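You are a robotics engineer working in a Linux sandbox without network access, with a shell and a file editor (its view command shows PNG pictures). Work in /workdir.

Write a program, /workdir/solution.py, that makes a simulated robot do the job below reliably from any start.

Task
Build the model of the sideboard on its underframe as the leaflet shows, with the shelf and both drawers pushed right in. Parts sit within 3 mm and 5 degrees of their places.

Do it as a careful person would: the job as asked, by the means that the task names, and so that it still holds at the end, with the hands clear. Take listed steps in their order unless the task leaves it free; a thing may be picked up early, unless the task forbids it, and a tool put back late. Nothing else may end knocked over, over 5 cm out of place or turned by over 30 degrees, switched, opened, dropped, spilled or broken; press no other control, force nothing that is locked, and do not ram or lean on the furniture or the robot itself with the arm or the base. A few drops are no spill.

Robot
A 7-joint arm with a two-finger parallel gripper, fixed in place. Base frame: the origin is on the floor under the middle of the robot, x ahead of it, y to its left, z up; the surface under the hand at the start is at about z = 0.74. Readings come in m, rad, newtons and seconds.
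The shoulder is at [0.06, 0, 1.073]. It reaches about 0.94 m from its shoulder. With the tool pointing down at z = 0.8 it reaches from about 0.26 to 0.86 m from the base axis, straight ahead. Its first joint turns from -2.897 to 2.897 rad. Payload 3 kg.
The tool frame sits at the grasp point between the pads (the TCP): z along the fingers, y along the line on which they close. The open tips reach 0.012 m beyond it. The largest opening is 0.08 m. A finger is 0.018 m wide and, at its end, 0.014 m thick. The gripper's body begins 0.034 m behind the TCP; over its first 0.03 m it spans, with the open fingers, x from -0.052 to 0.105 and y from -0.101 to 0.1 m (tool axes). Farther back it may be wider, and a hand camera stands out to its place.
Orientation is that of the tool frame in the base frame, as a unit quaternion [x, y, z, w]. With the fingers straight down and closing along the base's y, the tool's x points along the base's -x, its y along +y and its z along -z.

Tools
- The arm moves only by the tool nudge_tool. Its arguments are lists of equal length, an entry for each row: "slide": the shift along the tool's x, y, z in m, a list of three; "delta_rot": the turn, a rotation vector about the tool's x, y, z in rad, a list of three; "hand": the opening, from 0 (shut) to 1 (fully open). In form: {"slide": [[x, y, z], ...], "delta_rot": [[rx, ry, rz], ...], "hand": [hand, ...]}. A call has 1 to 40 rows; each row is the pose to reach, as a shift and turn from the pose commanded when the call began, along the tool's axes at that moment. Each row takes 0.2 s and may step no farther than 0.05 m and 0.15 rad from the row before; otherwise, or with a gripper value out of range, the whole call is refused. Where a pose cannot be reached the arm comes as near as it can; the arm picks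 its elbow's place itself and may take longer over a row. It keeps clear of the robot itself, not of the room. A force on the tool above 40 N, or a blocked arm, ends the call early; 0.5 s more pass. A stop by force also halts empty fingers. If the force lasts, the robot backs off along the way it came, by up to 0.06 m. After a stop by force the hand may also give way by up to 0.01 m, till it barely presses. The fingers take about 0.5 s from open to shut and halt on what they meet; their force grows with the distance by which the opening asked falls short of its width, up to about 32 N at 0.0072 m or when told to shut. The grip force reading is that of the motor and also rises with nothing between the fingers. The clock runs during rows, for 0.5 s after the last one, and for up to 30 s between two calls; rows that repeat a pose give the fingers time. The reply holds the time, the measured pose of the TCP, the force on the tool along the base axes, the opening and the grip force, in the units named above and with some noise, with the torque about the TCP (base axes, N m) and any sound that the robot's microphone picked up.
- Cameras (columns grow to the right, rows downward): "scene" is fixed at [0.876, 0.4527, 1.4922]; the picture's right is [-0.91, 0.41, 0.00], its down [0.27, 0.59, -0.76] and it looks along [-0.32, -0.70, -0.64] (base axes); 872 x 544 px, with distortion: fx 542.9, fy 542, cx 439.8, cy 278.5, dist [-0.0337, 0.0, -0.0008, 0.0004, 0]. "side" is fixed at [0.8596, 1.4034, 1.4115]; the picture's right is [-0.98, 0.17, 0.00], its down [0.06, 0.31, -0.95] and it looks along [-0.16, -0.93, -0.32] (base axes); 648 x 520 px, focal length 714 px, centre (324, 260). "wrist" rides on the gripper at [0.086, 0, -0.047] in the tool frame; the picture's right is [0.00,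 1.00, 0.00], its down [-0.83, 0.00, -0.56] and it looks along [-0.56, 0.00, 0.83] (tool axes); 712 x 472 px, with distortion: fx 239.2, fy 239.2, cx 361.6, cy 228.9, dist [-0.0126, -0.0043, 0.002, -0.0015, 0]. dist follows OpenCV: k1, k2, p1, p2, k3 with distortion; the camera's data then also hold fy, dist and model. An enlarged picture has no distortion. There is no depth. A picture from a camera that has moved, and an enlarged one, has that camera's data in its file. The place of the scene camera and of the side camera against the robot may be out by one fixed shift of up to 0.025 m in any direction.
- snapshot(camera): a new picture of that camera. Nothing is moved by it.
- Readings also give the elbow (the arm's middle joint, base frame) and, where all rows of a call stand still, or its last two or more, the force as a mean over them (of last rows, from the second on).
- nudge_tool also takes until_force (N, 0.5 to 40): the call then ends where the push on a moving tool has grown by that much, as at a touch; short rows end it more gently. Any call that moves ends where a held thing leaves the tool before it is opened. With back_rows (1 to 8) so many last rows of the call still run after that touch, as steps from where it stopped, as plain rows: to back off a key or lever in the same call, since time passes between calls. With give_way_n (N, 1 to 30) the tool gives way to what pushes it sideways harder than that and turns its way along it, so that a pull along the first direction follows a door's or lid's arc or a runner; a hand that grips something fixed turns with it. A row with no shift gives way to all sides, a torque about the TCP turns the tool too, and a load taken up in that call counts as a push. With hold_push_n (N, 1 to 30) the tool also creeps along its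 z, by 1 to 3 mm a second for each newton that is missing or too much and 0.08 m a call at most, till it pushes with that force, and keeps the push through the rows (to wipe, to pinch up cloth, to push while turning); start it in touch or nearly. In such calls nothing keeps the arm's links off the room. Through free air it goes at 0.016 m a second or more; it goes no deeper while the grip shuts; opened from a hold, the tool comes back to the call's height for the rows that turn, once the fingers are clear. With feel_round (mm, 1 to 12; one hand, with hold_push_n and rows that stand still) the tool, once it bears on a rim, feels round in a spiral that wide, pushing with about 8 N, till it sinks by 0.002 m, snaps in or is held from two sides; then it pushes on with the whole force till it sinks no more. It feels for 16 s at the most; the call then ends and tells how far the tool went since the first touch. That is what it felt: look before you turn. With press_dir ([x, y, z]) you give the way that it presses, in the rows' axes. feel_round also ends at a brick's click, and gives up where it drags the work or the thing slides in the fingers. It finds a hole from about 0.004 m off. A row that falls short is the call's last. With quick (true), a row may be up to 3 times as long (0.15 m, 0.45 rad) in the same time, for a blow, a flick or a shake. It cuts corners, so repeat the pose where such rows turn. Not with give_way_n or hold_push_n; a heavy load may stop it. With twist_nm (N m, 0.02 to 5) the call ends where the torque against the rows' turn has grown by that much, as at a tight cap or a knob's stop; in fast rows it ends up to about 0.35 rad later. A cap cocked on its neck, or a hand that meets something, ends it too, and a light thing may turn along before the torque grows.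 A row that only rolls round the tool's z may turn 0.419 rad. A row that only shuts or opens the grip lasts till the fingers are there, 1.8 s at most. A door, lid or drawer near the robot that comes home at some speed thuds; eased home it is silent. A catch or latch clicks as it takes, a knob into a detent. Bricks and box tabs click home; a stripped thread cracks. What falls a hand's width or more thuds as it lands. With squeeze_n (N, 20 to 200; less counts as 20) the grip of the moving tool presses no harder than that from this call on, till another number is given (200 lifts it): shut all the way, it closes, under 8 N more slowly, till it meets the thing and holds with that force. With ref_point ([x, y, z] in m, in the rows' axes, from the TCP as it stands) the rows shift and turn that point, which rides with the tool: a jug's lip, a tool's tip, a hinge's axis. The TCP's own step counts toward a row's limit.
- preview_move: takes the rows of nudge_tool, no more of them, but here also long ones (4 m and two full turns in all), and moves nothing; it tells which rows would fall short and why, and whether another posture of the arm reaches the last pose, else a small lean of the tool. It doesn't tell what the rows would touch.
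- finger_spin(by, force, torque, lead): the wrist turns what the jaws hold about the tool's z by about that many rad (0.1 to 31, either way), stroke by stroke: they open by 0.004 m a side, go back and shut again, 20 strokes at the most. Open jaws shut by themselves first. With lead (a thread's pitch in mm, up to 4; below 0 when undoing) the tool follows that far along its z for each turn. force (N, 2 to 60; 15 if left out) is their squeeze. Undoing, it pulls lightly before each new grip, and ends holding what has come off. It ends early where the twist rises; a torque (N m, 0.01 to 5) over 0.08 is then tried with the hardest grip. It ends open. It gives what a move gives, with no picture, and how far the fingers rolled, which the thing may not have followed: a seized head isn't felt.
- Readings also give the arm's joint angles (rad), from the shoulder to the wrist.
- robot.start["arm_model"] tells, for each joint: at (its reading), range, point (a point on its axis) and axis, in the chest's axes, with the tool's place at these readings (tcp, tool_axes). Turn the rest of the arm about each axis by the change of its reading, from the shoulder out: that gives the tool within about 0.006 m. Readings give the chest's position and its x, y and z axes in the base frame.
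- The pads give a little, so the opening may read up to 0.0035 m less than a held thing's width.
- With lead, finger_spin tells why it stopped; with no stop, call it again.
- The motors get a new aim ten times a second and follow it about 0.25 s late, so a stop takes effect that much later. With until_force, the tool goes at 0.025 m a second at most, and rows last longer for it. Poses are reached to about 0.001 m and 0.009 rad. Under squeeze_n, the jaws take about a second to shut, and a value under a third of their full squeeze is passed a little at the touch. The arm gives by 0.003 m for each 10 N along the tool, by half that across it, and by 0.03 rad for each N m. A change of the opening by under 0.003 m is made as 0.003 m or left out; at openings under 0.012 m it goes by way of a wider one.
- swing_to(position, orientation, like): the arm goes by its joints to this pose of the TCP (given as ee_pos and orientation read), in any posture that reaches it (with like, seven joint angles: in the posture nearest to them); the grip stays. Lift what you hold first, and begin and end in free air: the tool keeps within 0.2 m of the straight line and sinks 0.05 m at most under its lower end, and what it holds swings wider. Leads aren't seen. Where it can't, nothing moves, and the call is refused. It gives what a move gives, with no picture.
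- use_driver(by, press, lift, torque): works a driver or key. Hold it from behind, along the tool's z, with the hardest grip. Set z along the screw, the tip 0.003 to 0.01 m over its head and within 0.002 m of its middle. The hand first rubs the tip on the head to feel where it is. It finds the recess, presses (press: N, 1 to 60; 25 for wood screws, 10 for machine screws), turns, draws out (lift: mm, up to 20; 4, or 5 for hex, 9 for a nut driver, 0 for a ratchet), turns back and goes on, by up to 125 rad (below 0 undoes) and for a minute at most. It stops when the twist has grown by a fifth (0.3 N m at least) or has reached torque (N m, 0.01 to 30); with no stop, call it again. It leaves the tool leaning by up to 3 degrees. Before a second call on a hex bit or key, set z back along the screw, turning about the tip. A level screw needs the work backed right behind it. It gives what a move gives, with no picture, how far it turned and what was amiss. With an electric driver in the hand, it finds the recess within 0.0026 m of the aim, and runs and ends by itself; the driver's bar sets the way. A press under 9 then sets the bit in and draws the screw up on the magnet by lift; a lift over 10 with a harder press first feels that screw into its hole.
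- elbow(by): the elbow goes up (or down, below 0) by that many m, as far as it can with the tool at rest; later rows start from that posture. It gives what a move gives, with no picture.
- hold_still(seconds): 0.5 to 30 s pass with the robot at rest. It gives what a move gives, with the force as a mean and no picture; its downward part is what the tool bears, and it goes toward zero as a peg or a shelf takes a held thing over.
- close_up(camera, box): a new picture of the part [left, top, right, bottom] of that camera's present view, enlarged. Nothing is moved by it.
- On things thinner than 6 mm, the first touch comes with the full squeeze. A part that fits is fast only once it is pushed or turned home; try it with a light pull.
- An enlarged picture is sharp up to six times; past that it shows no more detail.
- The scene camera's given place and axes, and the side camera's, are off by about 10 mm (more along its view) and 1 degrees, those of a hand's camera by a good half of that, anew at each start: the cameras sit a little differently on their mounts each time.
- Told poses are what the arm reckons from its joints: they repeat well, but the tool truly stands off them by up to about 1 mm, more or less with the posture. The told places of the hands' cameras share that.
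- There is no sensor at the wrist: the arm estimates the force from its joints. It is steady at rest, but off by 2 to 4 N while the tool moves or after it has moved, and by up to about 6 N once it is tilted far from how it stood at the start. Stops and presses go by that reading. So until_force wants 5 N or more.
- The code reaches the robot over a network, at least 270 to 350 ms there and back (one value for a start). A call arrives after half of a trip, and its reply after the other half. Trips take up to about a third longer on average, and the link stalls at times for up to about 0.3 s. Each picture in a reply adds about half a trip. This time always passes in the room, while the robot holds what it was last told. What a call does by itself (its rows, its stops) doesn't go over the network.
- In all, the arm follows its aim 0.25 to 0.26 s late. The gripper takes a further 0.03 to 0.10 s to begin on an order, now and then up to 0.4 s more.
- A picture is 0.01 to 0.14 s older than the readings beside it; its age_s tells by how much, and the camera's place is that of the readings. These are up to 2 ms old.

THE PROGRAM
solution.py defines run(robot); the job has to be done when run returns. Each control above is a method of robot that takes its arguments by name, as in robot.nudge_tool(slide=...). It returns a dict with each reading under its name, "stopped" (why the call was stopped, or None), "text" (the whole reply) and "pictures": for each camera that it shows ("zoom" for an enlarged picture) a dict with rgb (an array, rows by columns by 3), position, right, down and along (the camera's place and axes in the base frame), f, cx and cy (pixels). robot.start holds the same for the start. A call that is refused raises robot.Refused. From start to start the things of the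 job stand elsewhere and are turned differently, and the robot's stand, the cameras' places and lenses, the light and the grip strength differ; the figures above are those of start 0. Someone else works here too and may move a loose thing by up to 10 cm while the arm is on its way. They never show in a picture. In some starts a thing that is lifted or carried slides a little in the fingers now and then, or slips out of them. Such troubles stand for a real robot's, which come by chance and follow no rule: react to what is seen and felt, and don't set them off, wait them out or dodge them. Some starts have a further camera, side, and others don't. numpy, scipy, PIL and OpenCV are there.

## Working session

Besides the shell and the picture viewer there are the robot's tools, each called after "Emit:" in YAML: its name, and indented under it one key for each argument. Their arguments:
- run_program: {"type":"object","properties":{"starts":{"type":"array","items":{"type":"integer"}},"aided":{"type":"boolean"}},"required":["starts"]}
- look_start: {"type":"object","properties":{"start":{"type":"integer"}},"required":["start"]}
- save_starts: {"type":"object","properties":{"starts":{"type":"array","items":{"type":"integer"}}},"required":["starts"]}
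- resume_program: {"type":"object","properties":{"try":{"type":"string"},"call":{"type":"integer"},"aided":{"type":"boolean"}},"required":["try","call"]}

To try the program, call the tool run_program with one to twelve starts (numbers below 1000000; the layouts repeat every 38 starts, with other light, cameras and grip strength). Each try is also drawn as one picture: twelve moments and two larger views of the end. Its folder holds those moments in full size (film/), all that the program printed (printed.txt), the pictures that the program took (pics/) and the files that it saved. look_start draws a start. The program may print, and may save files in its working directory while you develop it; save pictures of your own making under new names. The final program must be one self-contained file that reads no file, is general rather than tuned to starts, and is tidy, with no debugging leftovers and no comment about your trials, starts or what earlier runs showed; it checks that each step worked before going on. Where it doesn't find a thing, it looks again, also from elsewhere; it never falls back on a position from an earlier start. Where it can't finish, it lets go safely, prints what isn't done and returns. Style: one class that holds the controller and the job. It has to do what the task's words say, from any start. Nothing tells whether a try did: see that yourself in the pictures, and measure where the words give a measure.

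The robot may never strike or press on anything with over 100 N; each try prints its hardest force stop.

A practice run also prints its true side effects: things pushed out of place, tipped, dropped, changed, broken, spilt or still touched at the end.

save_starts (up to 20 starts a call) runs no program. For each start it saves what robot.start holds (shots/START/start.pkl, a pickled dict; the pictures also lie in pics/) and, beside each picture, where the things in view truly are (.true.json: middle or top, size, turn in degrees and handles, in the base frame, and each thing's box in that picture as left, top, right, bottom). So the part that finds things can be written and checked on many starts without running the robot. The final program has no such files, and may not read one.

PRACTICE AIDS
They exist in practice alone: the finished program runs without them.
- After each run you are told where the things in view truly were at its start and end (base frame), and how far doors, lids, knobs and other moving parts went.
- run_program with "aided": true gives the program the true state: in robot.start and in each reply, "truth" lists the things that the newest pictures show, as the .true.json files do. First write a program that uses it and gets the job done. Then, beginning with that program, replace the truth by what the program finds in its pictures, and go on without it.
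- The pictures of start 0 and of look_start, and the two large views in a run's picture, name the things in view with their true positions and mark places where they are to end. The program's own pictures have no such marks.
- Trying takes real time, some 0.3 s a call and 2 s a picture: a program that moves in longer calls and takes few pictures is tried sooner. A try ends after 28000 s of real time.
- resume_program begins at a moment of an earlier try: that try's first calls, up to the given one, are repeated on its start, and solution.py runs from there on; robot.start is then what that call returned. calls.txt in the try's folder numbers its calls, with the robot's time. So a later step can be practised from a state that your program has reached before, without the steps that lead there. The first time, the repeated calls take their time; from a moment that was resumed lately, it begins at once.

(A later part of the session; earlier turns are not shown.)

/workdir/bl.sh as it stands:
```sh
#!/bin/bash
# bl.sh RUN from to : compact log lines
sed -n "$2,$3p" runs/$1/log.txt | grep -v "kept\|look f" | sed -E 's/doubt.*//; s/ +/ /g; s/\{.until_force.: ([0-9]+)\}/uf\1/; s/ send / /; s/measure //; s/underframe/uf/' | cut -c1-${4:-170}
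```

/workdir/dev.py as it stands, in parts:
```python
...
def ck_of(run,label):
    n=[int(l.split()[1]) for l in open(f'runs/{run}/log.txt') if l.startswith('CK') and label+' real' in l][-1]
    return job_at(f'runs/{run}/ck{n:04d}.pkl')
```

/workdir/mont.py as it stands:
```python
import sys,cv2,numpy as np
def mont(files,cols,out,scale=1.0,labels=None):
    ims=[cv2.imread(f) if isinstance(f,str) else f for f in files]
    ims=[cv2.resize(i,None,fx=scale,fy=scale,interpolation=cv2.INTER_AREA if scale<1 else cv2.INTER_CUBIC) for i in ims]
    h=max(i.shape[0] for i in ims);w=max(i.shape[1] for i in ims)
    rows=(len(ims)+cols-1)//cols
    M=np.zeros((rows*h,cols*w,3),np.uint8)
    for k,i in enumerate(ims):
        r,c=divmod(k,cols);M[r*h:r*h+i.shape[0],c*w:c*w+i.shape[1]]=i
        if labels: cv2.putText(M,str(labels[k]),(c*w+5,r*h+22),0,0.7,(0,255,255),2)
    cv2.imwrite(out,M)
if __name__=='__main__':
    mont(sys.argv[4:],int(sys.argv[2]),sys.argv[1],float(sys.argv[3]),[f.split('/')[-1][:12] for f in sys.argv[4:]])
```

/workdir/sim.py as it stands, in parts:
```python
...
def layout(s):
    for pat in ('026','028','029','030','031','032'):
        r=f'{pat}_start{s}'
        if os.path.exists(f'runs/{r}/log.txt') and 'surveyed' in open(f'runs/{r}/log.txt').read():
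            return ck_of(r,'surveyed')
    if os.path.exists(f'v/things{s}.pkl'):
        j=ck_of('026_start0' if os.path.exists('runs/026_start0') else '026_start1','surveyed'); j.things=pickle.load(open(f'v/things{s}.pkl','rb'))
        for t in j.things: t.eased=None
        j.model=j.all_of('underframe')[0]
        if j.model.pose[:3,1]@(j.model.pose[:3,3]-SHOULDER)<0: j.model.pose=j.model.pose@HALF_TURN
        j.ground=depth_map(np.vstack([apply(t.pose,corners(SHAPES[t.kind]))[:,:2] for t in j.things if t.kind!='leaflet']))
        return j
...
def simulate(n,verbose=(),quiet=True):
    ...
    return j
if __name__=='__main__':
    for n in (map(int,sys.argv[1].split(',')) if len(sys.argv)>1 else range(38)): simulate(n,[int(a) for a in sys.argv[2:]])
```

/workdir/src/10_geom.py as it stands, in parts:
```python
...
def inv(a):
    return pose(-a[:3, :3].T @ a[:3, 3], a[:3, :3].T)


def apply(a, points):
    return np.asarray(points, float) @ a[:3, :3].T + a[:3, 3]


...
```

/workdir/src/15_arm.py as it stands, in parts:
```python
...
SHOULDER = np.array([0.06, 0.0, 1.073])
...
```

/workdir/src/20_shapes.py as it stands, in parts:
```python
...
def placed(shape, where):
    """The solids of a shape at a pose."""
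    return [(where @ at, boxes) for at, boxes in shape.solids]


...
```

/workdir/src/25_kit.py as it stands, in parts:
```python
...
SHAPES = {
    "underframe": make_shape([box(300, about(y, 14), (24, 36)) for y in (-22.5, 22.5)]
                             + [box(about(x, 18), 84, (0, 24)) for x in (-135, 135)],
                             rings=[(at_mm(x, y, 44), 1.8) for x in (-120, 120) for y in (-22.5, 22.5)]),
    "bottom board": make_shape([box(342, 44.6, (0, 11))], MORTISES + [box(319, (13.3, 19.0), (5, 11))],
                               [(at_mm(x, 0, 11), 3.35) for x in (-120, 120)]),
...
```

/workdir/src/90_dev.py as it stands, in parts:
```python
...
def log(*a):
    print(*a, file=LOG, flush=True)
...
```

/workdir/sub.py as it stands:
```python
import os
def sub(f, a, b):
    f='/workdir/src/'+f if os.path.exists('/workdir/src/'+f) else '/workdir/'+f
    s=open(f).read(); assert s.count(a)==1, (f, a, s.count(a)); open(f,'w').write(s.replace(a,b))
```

```bash
cd /workdir && ./bl.sh 030_start14 172 204 190 | grep -v "plan cost"; ./bl.sh 030_start23 308 337 190| grep -v "plan cost"; ./bl.sh 030_start29 448 477 190| grep -v "plan cost"; python3 mont.py /tmp/m.png 1 1 runs/030_start14/film.png >/dev/null; python3 - <<'E'
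import cv2,numpy as np
ims=[cv2.imread(f'/workdir/runs/030_start{s}/film.png')[600:] for s in (14,23,29)]
cv2.imwrite('/tmp/m.png',np.vstack(ims))
E
```

```text
CK 92 done 4 real 406
STEP 4 upright
MOUNT upright effort 0.87 polar [ 1.37 0.73 0.83 0.99 0. -0. ]
 93 t213 n22 err [-0.02 0.23 0.67 | 1.1 -1.2 -2.2] F[-0.3, -0.07, -0.8] q1.3,0.8,0.1,1.4,-0.1,1.0,-1.0 w16.6 
 locate upright rack sup 0.73 n1190 d [0.02 -0.26 0.05 | 0.4 -0.4 1.1]
 upright sup 0.67 n155 d [0.01 0.00 0.05 | 1.1 -0.0 1.1] 
 95 t215 n3 err [0.34 -0.39 0.08 | -2.0 -1.2 -4.4] F[0.2, -1.2, 0.6] q1.3,0.8,0.1,1.4,-0.1,0.9,-0.9 w16.6 
 96 t219 n13 uf9 err [0.54 0.21 0.68 | -0.2 -2.0 -4.4] F[0.5, 0.0, -0.6] q1.3,0.9,0.1,1.4,-0.1,0.9,-0.9 w16.6 
 97 t220 n1 err [0.61 0.10 0.64 | -0.2 -1.9 -4.2] F[0.55, 0.04, -0.54] q1.3,0.9,0.1,1.4,-0.1,0.9,-0.9 w6.6 
 98 t222 n6 err [1.11 -0.30 0.14 | -0.2 -1.9 -1.6] F[-0.9, -0.4, 0.3] q1.3,0.8,0.1,1.4,-0.1,1.0,-1.0 w6.6 
 hold sup 0.86 w558 d(tool) [-0.03 0.93 -0.27 | 0.9 2.1 -0.3] 
LOST stopped in row 11: the held thing left the tool; the commanded pose is now the measured one
CK 100 lost real 436
 101 t227 n1 err [-0.10 0.10 0.20 | 1.3 -1.5 1.3] F[0.9, 0.74, -0.22] q1.2,0.7,-0.1,1.5,0.1,0.9,-0.4 w16.1 
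 102 t229 n5 err [-0.30 -0.20 -0.10 | 0.0 0.0 1.3] F[0.4, -0.1, -1.1] q1.2,0.6,-0.1,1.5,0.1,1.0,-0.3 w16.1 
 103 t232 n10 err [-0.01 0.34 0.15 | -0.2 -2.8 1.3] F[-0.16, 0.37, -0.61] q1.0,0.4,-0.1,1.7,0.1,1.1,-0.5 w16.1 
 105 t235 n10 err [-0.26 -0.08 0.35 | -0.4 4.5 0.3] F[0.11, -0.58, -0.68] q1.2,0.6,-0.1,1.3,0.1,1.2,-0.0 w16.1 
 107 t239 n10 err [-0.44 0.49 -0.09 | -4.5 0.3 -2.7] F[0.08, -0.48, -0.05] q1.4,0.4,-0.1,1.7,0.1,1.1,0.5 w16.1 
NOTE seek upright 0.90 [408.05 833.12 743.28 | 1236.5 1191.1 -1236.2]
MOUNT upright effort 50.02 polar [ 1.14 0.83 0.74 -1.18 0.6 -1.45]
NOTE near effort 3.81 [-8.80 0.00 106.30 | 2221.4 0.0 2221.4] [ 1.13 0.8 0.75 0.41 -0. -0. ]
 163 t349 n18 err [0.12 0.16 -0.17 | 3.4 2.3 0.8] F[-1.81, 1.32, -0.2] q0.4,0.9,-0.2,1.2,0.2,1.1,1.0 w13.5 
 locate panel rack sup 0.75 n1025 d [1.12 -0.87 0.21 | 0.7 1.4 -2.0]
 wide panel sup 0.67 n129 d [-0.05 0.09 -0.02 | -0.1 0.8 1.5] 
 165 t351 n3 err [0.11 0.08 -0.23 | 4.3 0.3 1.3] F[-0.9, 2.6, 1.0] q0.4,0.9,-0.2,1.2,0.2,1.0,1.0 w13.5 
 166 t354 n10 uf9 err [0.51 -0.02 -0.06 | 4.3 0.3 1.3] F[-1.2, 0.5, 1.6] q0.4,1.0,-0.2,1.2,0.2,1.0,1.0 w13.5 
 167 t355 n1 err [0.39 -0.02 0.04 | 4.1 0.2 1.2] F[-1.43, 0.49, 1.62] q0.4,1.0,-0.2,1.2,0.2,1.0,1.0 w4.4 
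 168 t357 n6 err [-0.31 0.28 -0.06 | 4.1 0.2 1.2] F[-1.1, 0.3, -1.1] q0.4,0.9,-0.2,1.2,0.2,1.1,1.0 w4.4 
 hold sup 0.85 w539 d(tool) [-0.29 0.54 0.13 | 1.9 5.5 -0.0] 
LOST stopped in row 7: the held thing left the tool; the commanded pose is now the measured one
CK 171 lost real 639
 172 t367 n1 err [-0.20 0.10 -0.10 | -1.9 0.7 0.0] F[-2.17, 1.09, -0.37] q0.5,0.4,0.5,1.9,-0.3,0.9,-1.3 w14.0 
 173 t369 n5 err [-0.30 0.10 0.10 | -1.9 0.7 0.0] F[-0.8, 0.8, -1.9] q0.4,0.3,0.6,1.8,-0.2,1.1,-1.4 w14.0 
 174 t373 n15 err [0.02 0.44 0.26 | -1.1 1.6 0.7] F[0.15, 1.32, -0.48] q0.3,0.1,0.4,2.1,-0.0,1.0,-0.5 w14.0 
 176 t377 n12 err [-0.00 -0.48 -0.20 | 6.3 -3.6 -1.7] F[-1.66, 0.26, -0.56] q0.6,0.5,0.4,1.6,-0.2,1.1,0.1 w14.0 
 178 t381 n12 err [0.66 -0.26 0.10 | 1.9 0.6 4.1] F[-1.23, 0.96, -1.26] q0.7,0.1,0.5,2.1,-0.1,1.0,0.5 w14.0 
NOTE seek wide panel 0.77 [419.06 555.89 759.79 | -1772.2 1119.9 2206.0]
MOUNT wide panel effort 39.99 polar [ 1.11 0.67 0.76 0.32 -1.49 0.26]
NOTE near effort 2.23 [-9.80 0.00 76.00 | 0.0 1570.8 0.0] [1.11 0.67 0.77 1.42 0.13 0.48]
 243 t512 n14 err [0.75 0.35 0.59 | 2.4 -0.3 -1.6] F[0.09, 0.71, -0.71] q-0.3,0.3,-0.2,2.1,0.1,0.7,1.3 w14.1 
 locate panel rack sup 0.79 n903 d [0.05 -0.01 0.50 | 2.2 -0.2 0.4]
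 door sup 0.71 n103 d [-0.19 -0.12 -0.04 | 0.9 1.4 -1.7] 
 245 t514 n3 err [0.84 -0.22 0.32 | -0.9 -0.7 -0.3] F[-0.8, 1.0, -0.1] q-0.3,0.4,-0.2,2.1,0.1,0.6,1.3 w14.1 
 246 t517 n10 uf9 err [0.24 0.18 0.05 | -0.9 -0.7 -0.3] F[-1.6, 2.9, 0.3] q-0.4,0.5,-0.1,2.1,0.1,0.5,1.2 w14.1 
 247 t518 n1 err [0.13 0.17 -0.05 | -0.8 -0.7 -0.3] F[-1.95, 3.04, 0.47] q-0.4,0.5,-0.1,2.1,0.1,0.5,1.2 w4.6 
 248 t520 n6 err [1.03 -0.23 0.25 | -0.8 -0.7 -0.3] F[-0.5, 1.9, -0.8] q-0.3,0.4,-0.2,2.1,0.1,0.6,1.3 w4.6 
 hold sup 0.86 w507 d(tool) [0.40 0.38 0.42 | 1.5 1.5 0.6] 
LOST stopped in row 18: the held thing left the tool; the commanded pose is now the measured one
CK 250 lost real 930
 251 t529 n1 err [0.00 -0.10 0.00 | 0.0 -0.0 -2.0] F[0.33, 0.92, -1.14] q-0.2,0.5,0.2,1.9,-0.2,0.7,0.4 w14.1 
 252 t530 n5 err [-0.40 -0.10 0.50 | 2.0 -0.3 -2.0] F[-1.2, 0.4, -1.2] q-0.2,0.4,0.2,1.9,-0.1,0.8,0.3 w14.1 
 253 t534 n10 err [-0.00 0.17 -0.10 | -4.0 -0.5 1.4] F[-0.63, -0.18, 0.18] q-0.5,0.1,0.2,2.1,-0.0,1.0,-0.5 w14.1 
 255 t538 n12 err [0.38 -0.11 0.00 | 4.0 -2.0 1.0] F[-1.98, 0.58, 0.24] q-0.2,0.4,0.3,1.6,-0.1,1.1,0.1 w14.1 
 257 t542 n12 err [-0.14 -0.27 -0.12 | -4.0 0.6 4.2] F[-0.89, 0.56, -0.42] q-0.1,0.1,0.3,2.1,-0.0,1.0,0.5 w14.1 
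NOTE seek door 0.96 [707.04 64.39 742.74 | 1264.5 1172.2 -1265.7]
MOUNT door effort 49.69 polar [-0.02 0.64 0.74 -0.06 1.57 -0.09]
NOTE near effort 16.45 [-9.80 0.00 76.00 | 2221.4 0.0 2221.4] [-0.02 0.64 0.75 1.51 -0. 0. ]
```

View /tmp/m.png

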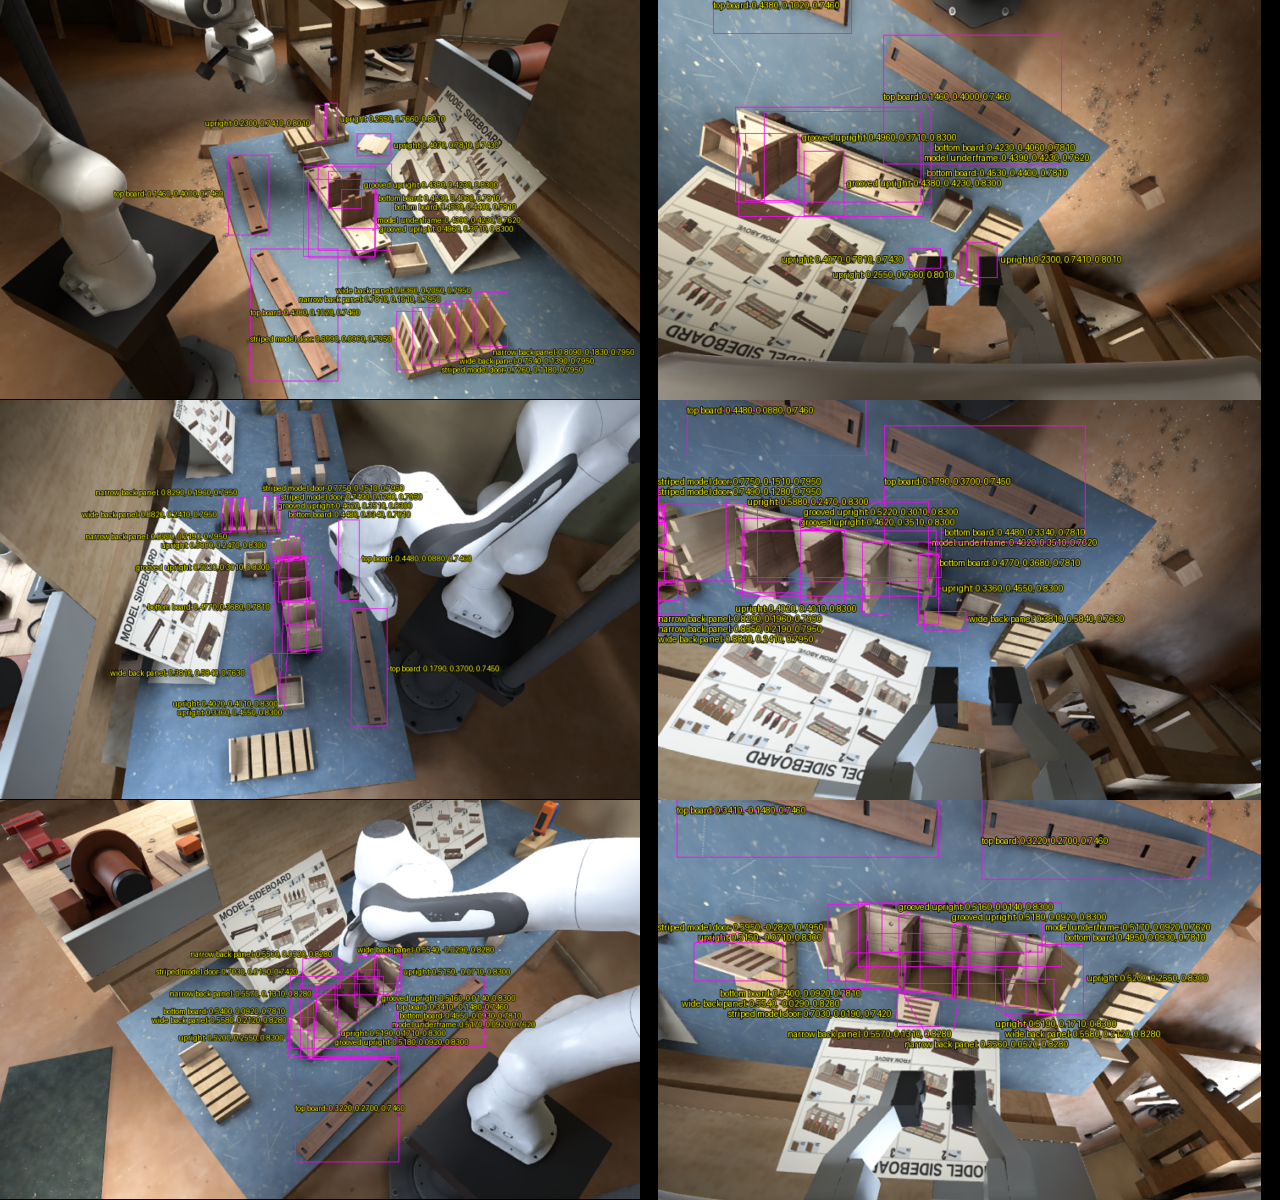

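```bash
cd /workdir && for f in runs/0{26,28,29,30}*/log.txt; do awk -v f=$f '/^STEP/{s=$0} /^LOST/{print substr(f,6,12), s, "|", $2,$3,$4,$5; }' $f; done; python3 - <<'E'
from sub import sub
sub('sim.py',"""    for pat in ('026','028','029','030','031','032'):
        r=f'{pat}_start{s}'
        if os.path.exists(f'runs/{r}/log.txt') and 'surveyed' in open(f'runs/{r}/log.txt').read():
            return ck_of(r,'surveyed')""","""    for f in sorted(glob.glob('runs/0[2-9]*_start*/log.txt'),reverse=True):
        r=f.split('/')[1]
        if int(r[:3])>25 and int(r.split('start')[1])%38==s and 'surveyed real' in open(f).read():
            return ck_of(r,'surveyed')""")
E
cat x/d16.py
```

```text
026_start11/ STEP 3 grooved upright | time: 187.8 / ee_pos:
026_start4/l STEP 1 front bottom board | time: 119.2 / ee_pos:
026_start6/l STEP 0 back bottom board | time: 82.3 / ee_pos:
026_start8/l STEP 1 front bottom board | time: 125.3 / ee_pos:
028_start1/l STEP 1 front bottom board | stopped in row 8:
028_start16/ STEP 0 back bottom board | stopped in row 6:
029_start1/l STEP 1 front bottom board | stopped in row 23:
029_start1/l STEP 15 shelf | stopped in row 1:
030_start14/ STEP 4 upright | stopped in row 11:
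030_start22/ STEP 16 lower drawer | stopped in row 5:
030_start22/ STEP 17 upper drawer | stopped in row 8:
030_start23/ STEP 7 back panel | stopped in row 7:
030_start29/ STEP 11 door | stopped in row 18:
030_start33/ STEP 1 front bottom board | stopped in row 23:
exec(open('sim.py').read().split("if __name__")[0])
import io
ims=[]
for n in map(int,sys.argv[1].split(',')):
    j=layout(n); S=1200
    im=np.full((700,700,3),255,np.uint8)
    def px(P): return np.int32(np.c_[350-(P[:,1]-c[1])*S*.55,350-(P[:,0]-c[0])*S*.55])
    c=j.model.pose[:3,3]
    for t in j.things:
        for at,b in placed(SHAPES[t.kind],t.pose):
            for lo,hi in b:
                P=apply(at,np.array(list(itertools.product(*np.array([lo,hi]).T)))); cv2.polylines(im,[cv2.convexHull(px(P))],True,(0,0,255) if t.kind=='drawer' else (90,90,90),1)
        if t.kind=='drawer': cv2.circle(im,tuple(px(apply(t.pose,[[0,-.05,0]]))[0]),3,(255,0,0),-1)
    cv2.circle(im,tuple(px(SHOULDER[None])[0]),5,(0,0,0),-1); cv2.putText(im,str(n),(10,30),0,1,(0,0,0)); ims.append(im[100:])
    for d in j.all_of('drawer'):
        others=[t for t in j.things if t.kind in PARTS and t.kind!='drawer']
        print(n,to_polar(d.pose)[:2],sorted('%.1f'%j.effort(d.pose@g.pose,g.opening,d,*others) for g in spare_grips('drawer') if j.effort(d.pose@g.pose,g.opening,d,*others)<9)[:6])
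cv2.imwrite('/tmp/m.png',np.hstack(ims))
```

```bash
cd /workdir && cat > x/plan.py <<'E'
exec(open('sim.py').read().split("if __name__")[0])
def plan_im(j,extra=(),size=560,S=520,things=None):
    im=np.full((size*3//4,size,3),255,np.uint8); M=inv(j.model.pose)
    def px(P):
        Q=apply(M,P); return np.int32(np.c_[size/2+Q[:,0]*S,size*.36-Q[:,1]*S])
    for r in (.3,.7,.8):
        a=np.linspace(-3,3,200); cv2.polylines(im,[px(np.c_[.06+r*np.cos(a),r*np.sin(a),0*a])],False,(230,200,200),1)
    for t in (things or j.things):
        for at,b in placed(SHAPES[t.kind],t.pose):
            for lo,hi in b:
                P=apply(at,np.array(list(itertools.product(*np.array([lo,hi]).T)))); cv2.polylines(im,[cv2.convexHull(px(P))],True,(0,0,255) if t.kind=='drawer' else (90,90,90),1)
    for P,col in extra: cv2.polylines(im,[px(np.array(P))],False,col,1)
    cv2.circle(im,tuple(px(SHOULDER[None])[0]),5,(0,0,0),-1)
    return im
if __name__=='__main__':
    ims=[]
    for n in map(int,sys.argv[1].split(',')):
        j0=layout(n); import copy; T=copy.deepcopy(j0.things); j=simulate(n); ex=[]
        for step in range(18):
            P=[apply(h[1],SHAPES[h[0]].hull.mean(0)) for d,_,h in j.robot.trace if d==step and h]
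            if P: ex.append((P,(0,160,0) if step<2 or step in(13,14) else (255,0,0) if step<13 else (200,0,200)))
        im=plan_im(j,ex,things=T); cv2.putText(im,str(n),(10,30),0,1,(0,0,0)); ims.append(im)
    while len(ims)%3: ims.append(0*ims[0])
    cv2.imwrite('/tmp/m.png',np.vstack([np.hstack(ims[k:k+3]) for k in range(0,len(ims),3)]))
E
time python3 x/plan.py 14,23,29,33,16,17
```

```text
14 done 18 rows 2243 swivels 13 t 25 ['wide panel', 'drawer', 'drawer']  17:room@T>take=0.007
23 done 18 rows 2364 swivels 22 t 31 ['narrow panel', 'wide panel', 'drawer', 'drawer']  16:mast@T>view_model=0.120
29 done 18 rows 2124 swivels 24 t 33 ['drawer', 'drawer']  15:bar@T>view_model=0.168 16:bar@T>sight=0.143 16:bar@slide_in=0.147 16:bar@T>push_home=0.152 16:bar@T>view_model=0.165 17:room@T>take=0.006 17:bar@T>sight=0.156 17:bar@slide_in=0.159 17:bar@T>push_home=0.160 17:bar@push_home=0.167 17:bar@T>view_model=0.169
33 done 18 rows 2192 swivels 55 t 62 ['wide panel', 'drawer']  13:bar@T>take=0.139 13:bar@take=0.140 13:bar@T>sight=0.141 15:lim q4@T>sight=0.038 16:lim q4@T>sight=-0.000
16 done 18 rows 2000 swivels 11 t 28 ['drawer']  17:room@T>set_down=0.006
17 done 18 rows 2190 swivels 9 t 23 ['wide panel', 'drawer']  16:lim q6@T>push_home=0.041
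real	3m23.546s
user	3m36.929s
sys	0m1.811s
```

View /tmp/m.png

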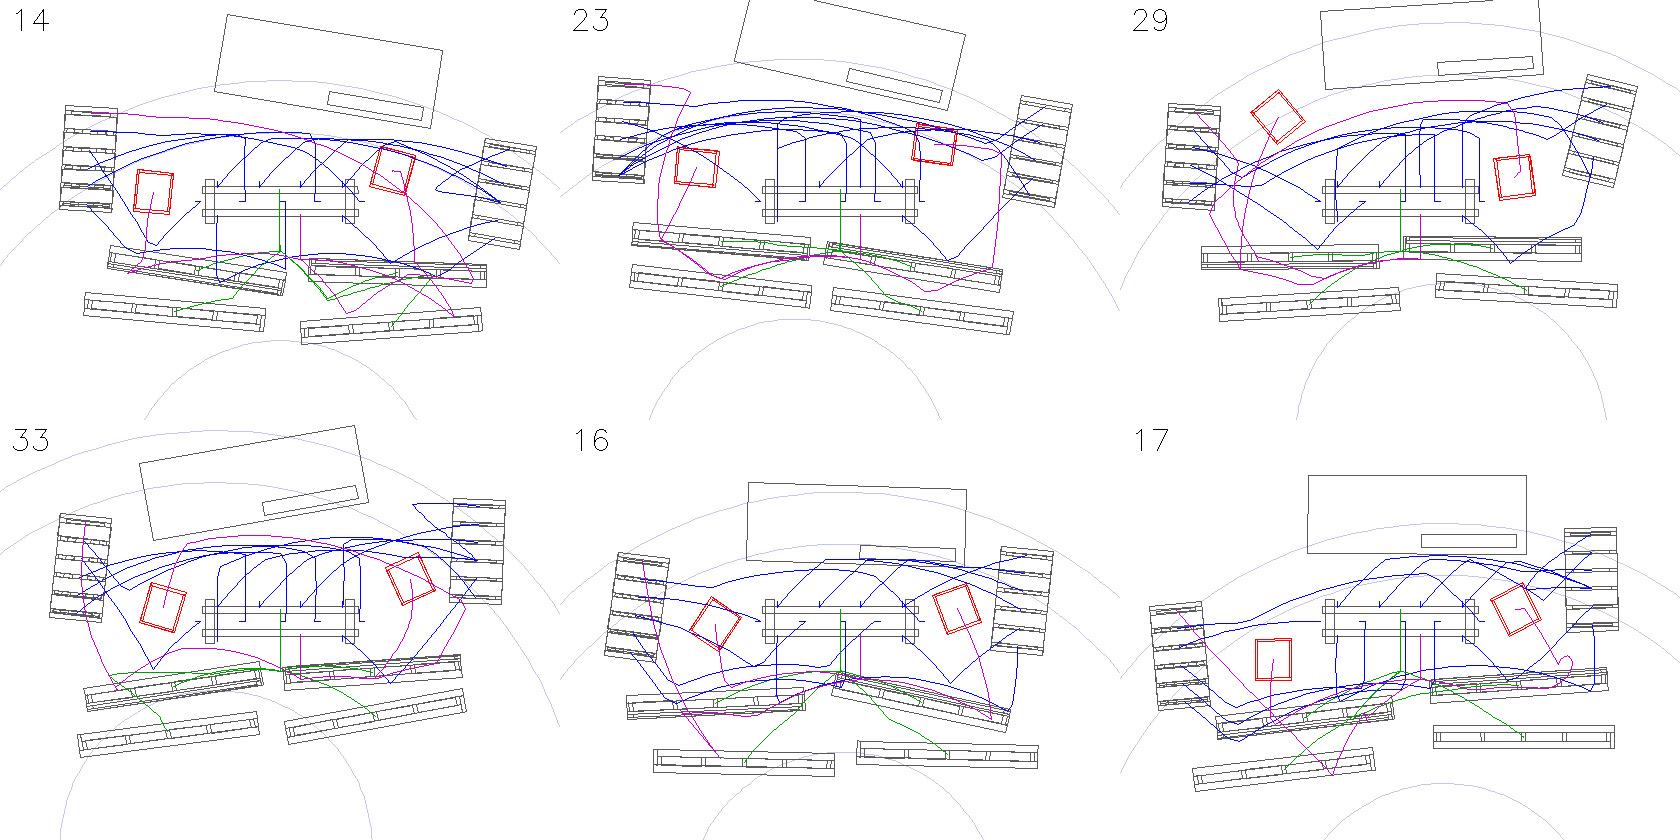

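```bash
cd /workdir && ls runs/030_start7/ | grep fit | sed -n '/fit0307/,$p' | tr '\n' ' '; python3 - <<'E'
import sys; sys.path.insert(0,'x')
import cv2,numpy as np,glob
fs=sorted(glob.glob('runs/030_start7/fit*.jpg')); fs=[f for f in fs if int(f[-8:-4])>=307]
pick=[f for f in fs if int(f[-8:-4]) in (307,326,329)]+fs[9:10]+fs[14:15]+fs[20:21]
ims=[cv2.resize(cv2.imread(f),(712,472)) for f in pick]
for im,f in zip(ims,pick): cv2.putText(im,f[-8:-4],(10,30),0,1,(0,255,255),2)
cv2.imwrite('/tmp/m.png',np.vstack([np.hstack(ims[k:k+2]) for k in (0,2,4)]))
E
```

```text
fit0307.jpg fit0312.jpg fit0317.jpg fit0320.jpg fit0326.jpg fit0329.jpg fit0332.jpg fit0337.jpg fit0342.jpg fit0350.jpg fit0352.jpg fit0355.jpg fit0360.jpg fit0363.jpg fit0365.jpg fit0372.jpg fit0385.jpg fit0390.jpg fit0398.jpg fit0400.jpg fit0403.jpg fit0408.jpg fit0411.jpg fit0413.jpg fit0415.jpg fit0429.jpg fit0431.jpg fit0436.jpg fit0445.jpg fit0454.jpg fit0459.jpg fit0464.jpg fit0466.jpg fit0469.jpg fit0476.jpg fit0479.jpg fit0481.jpg 
```

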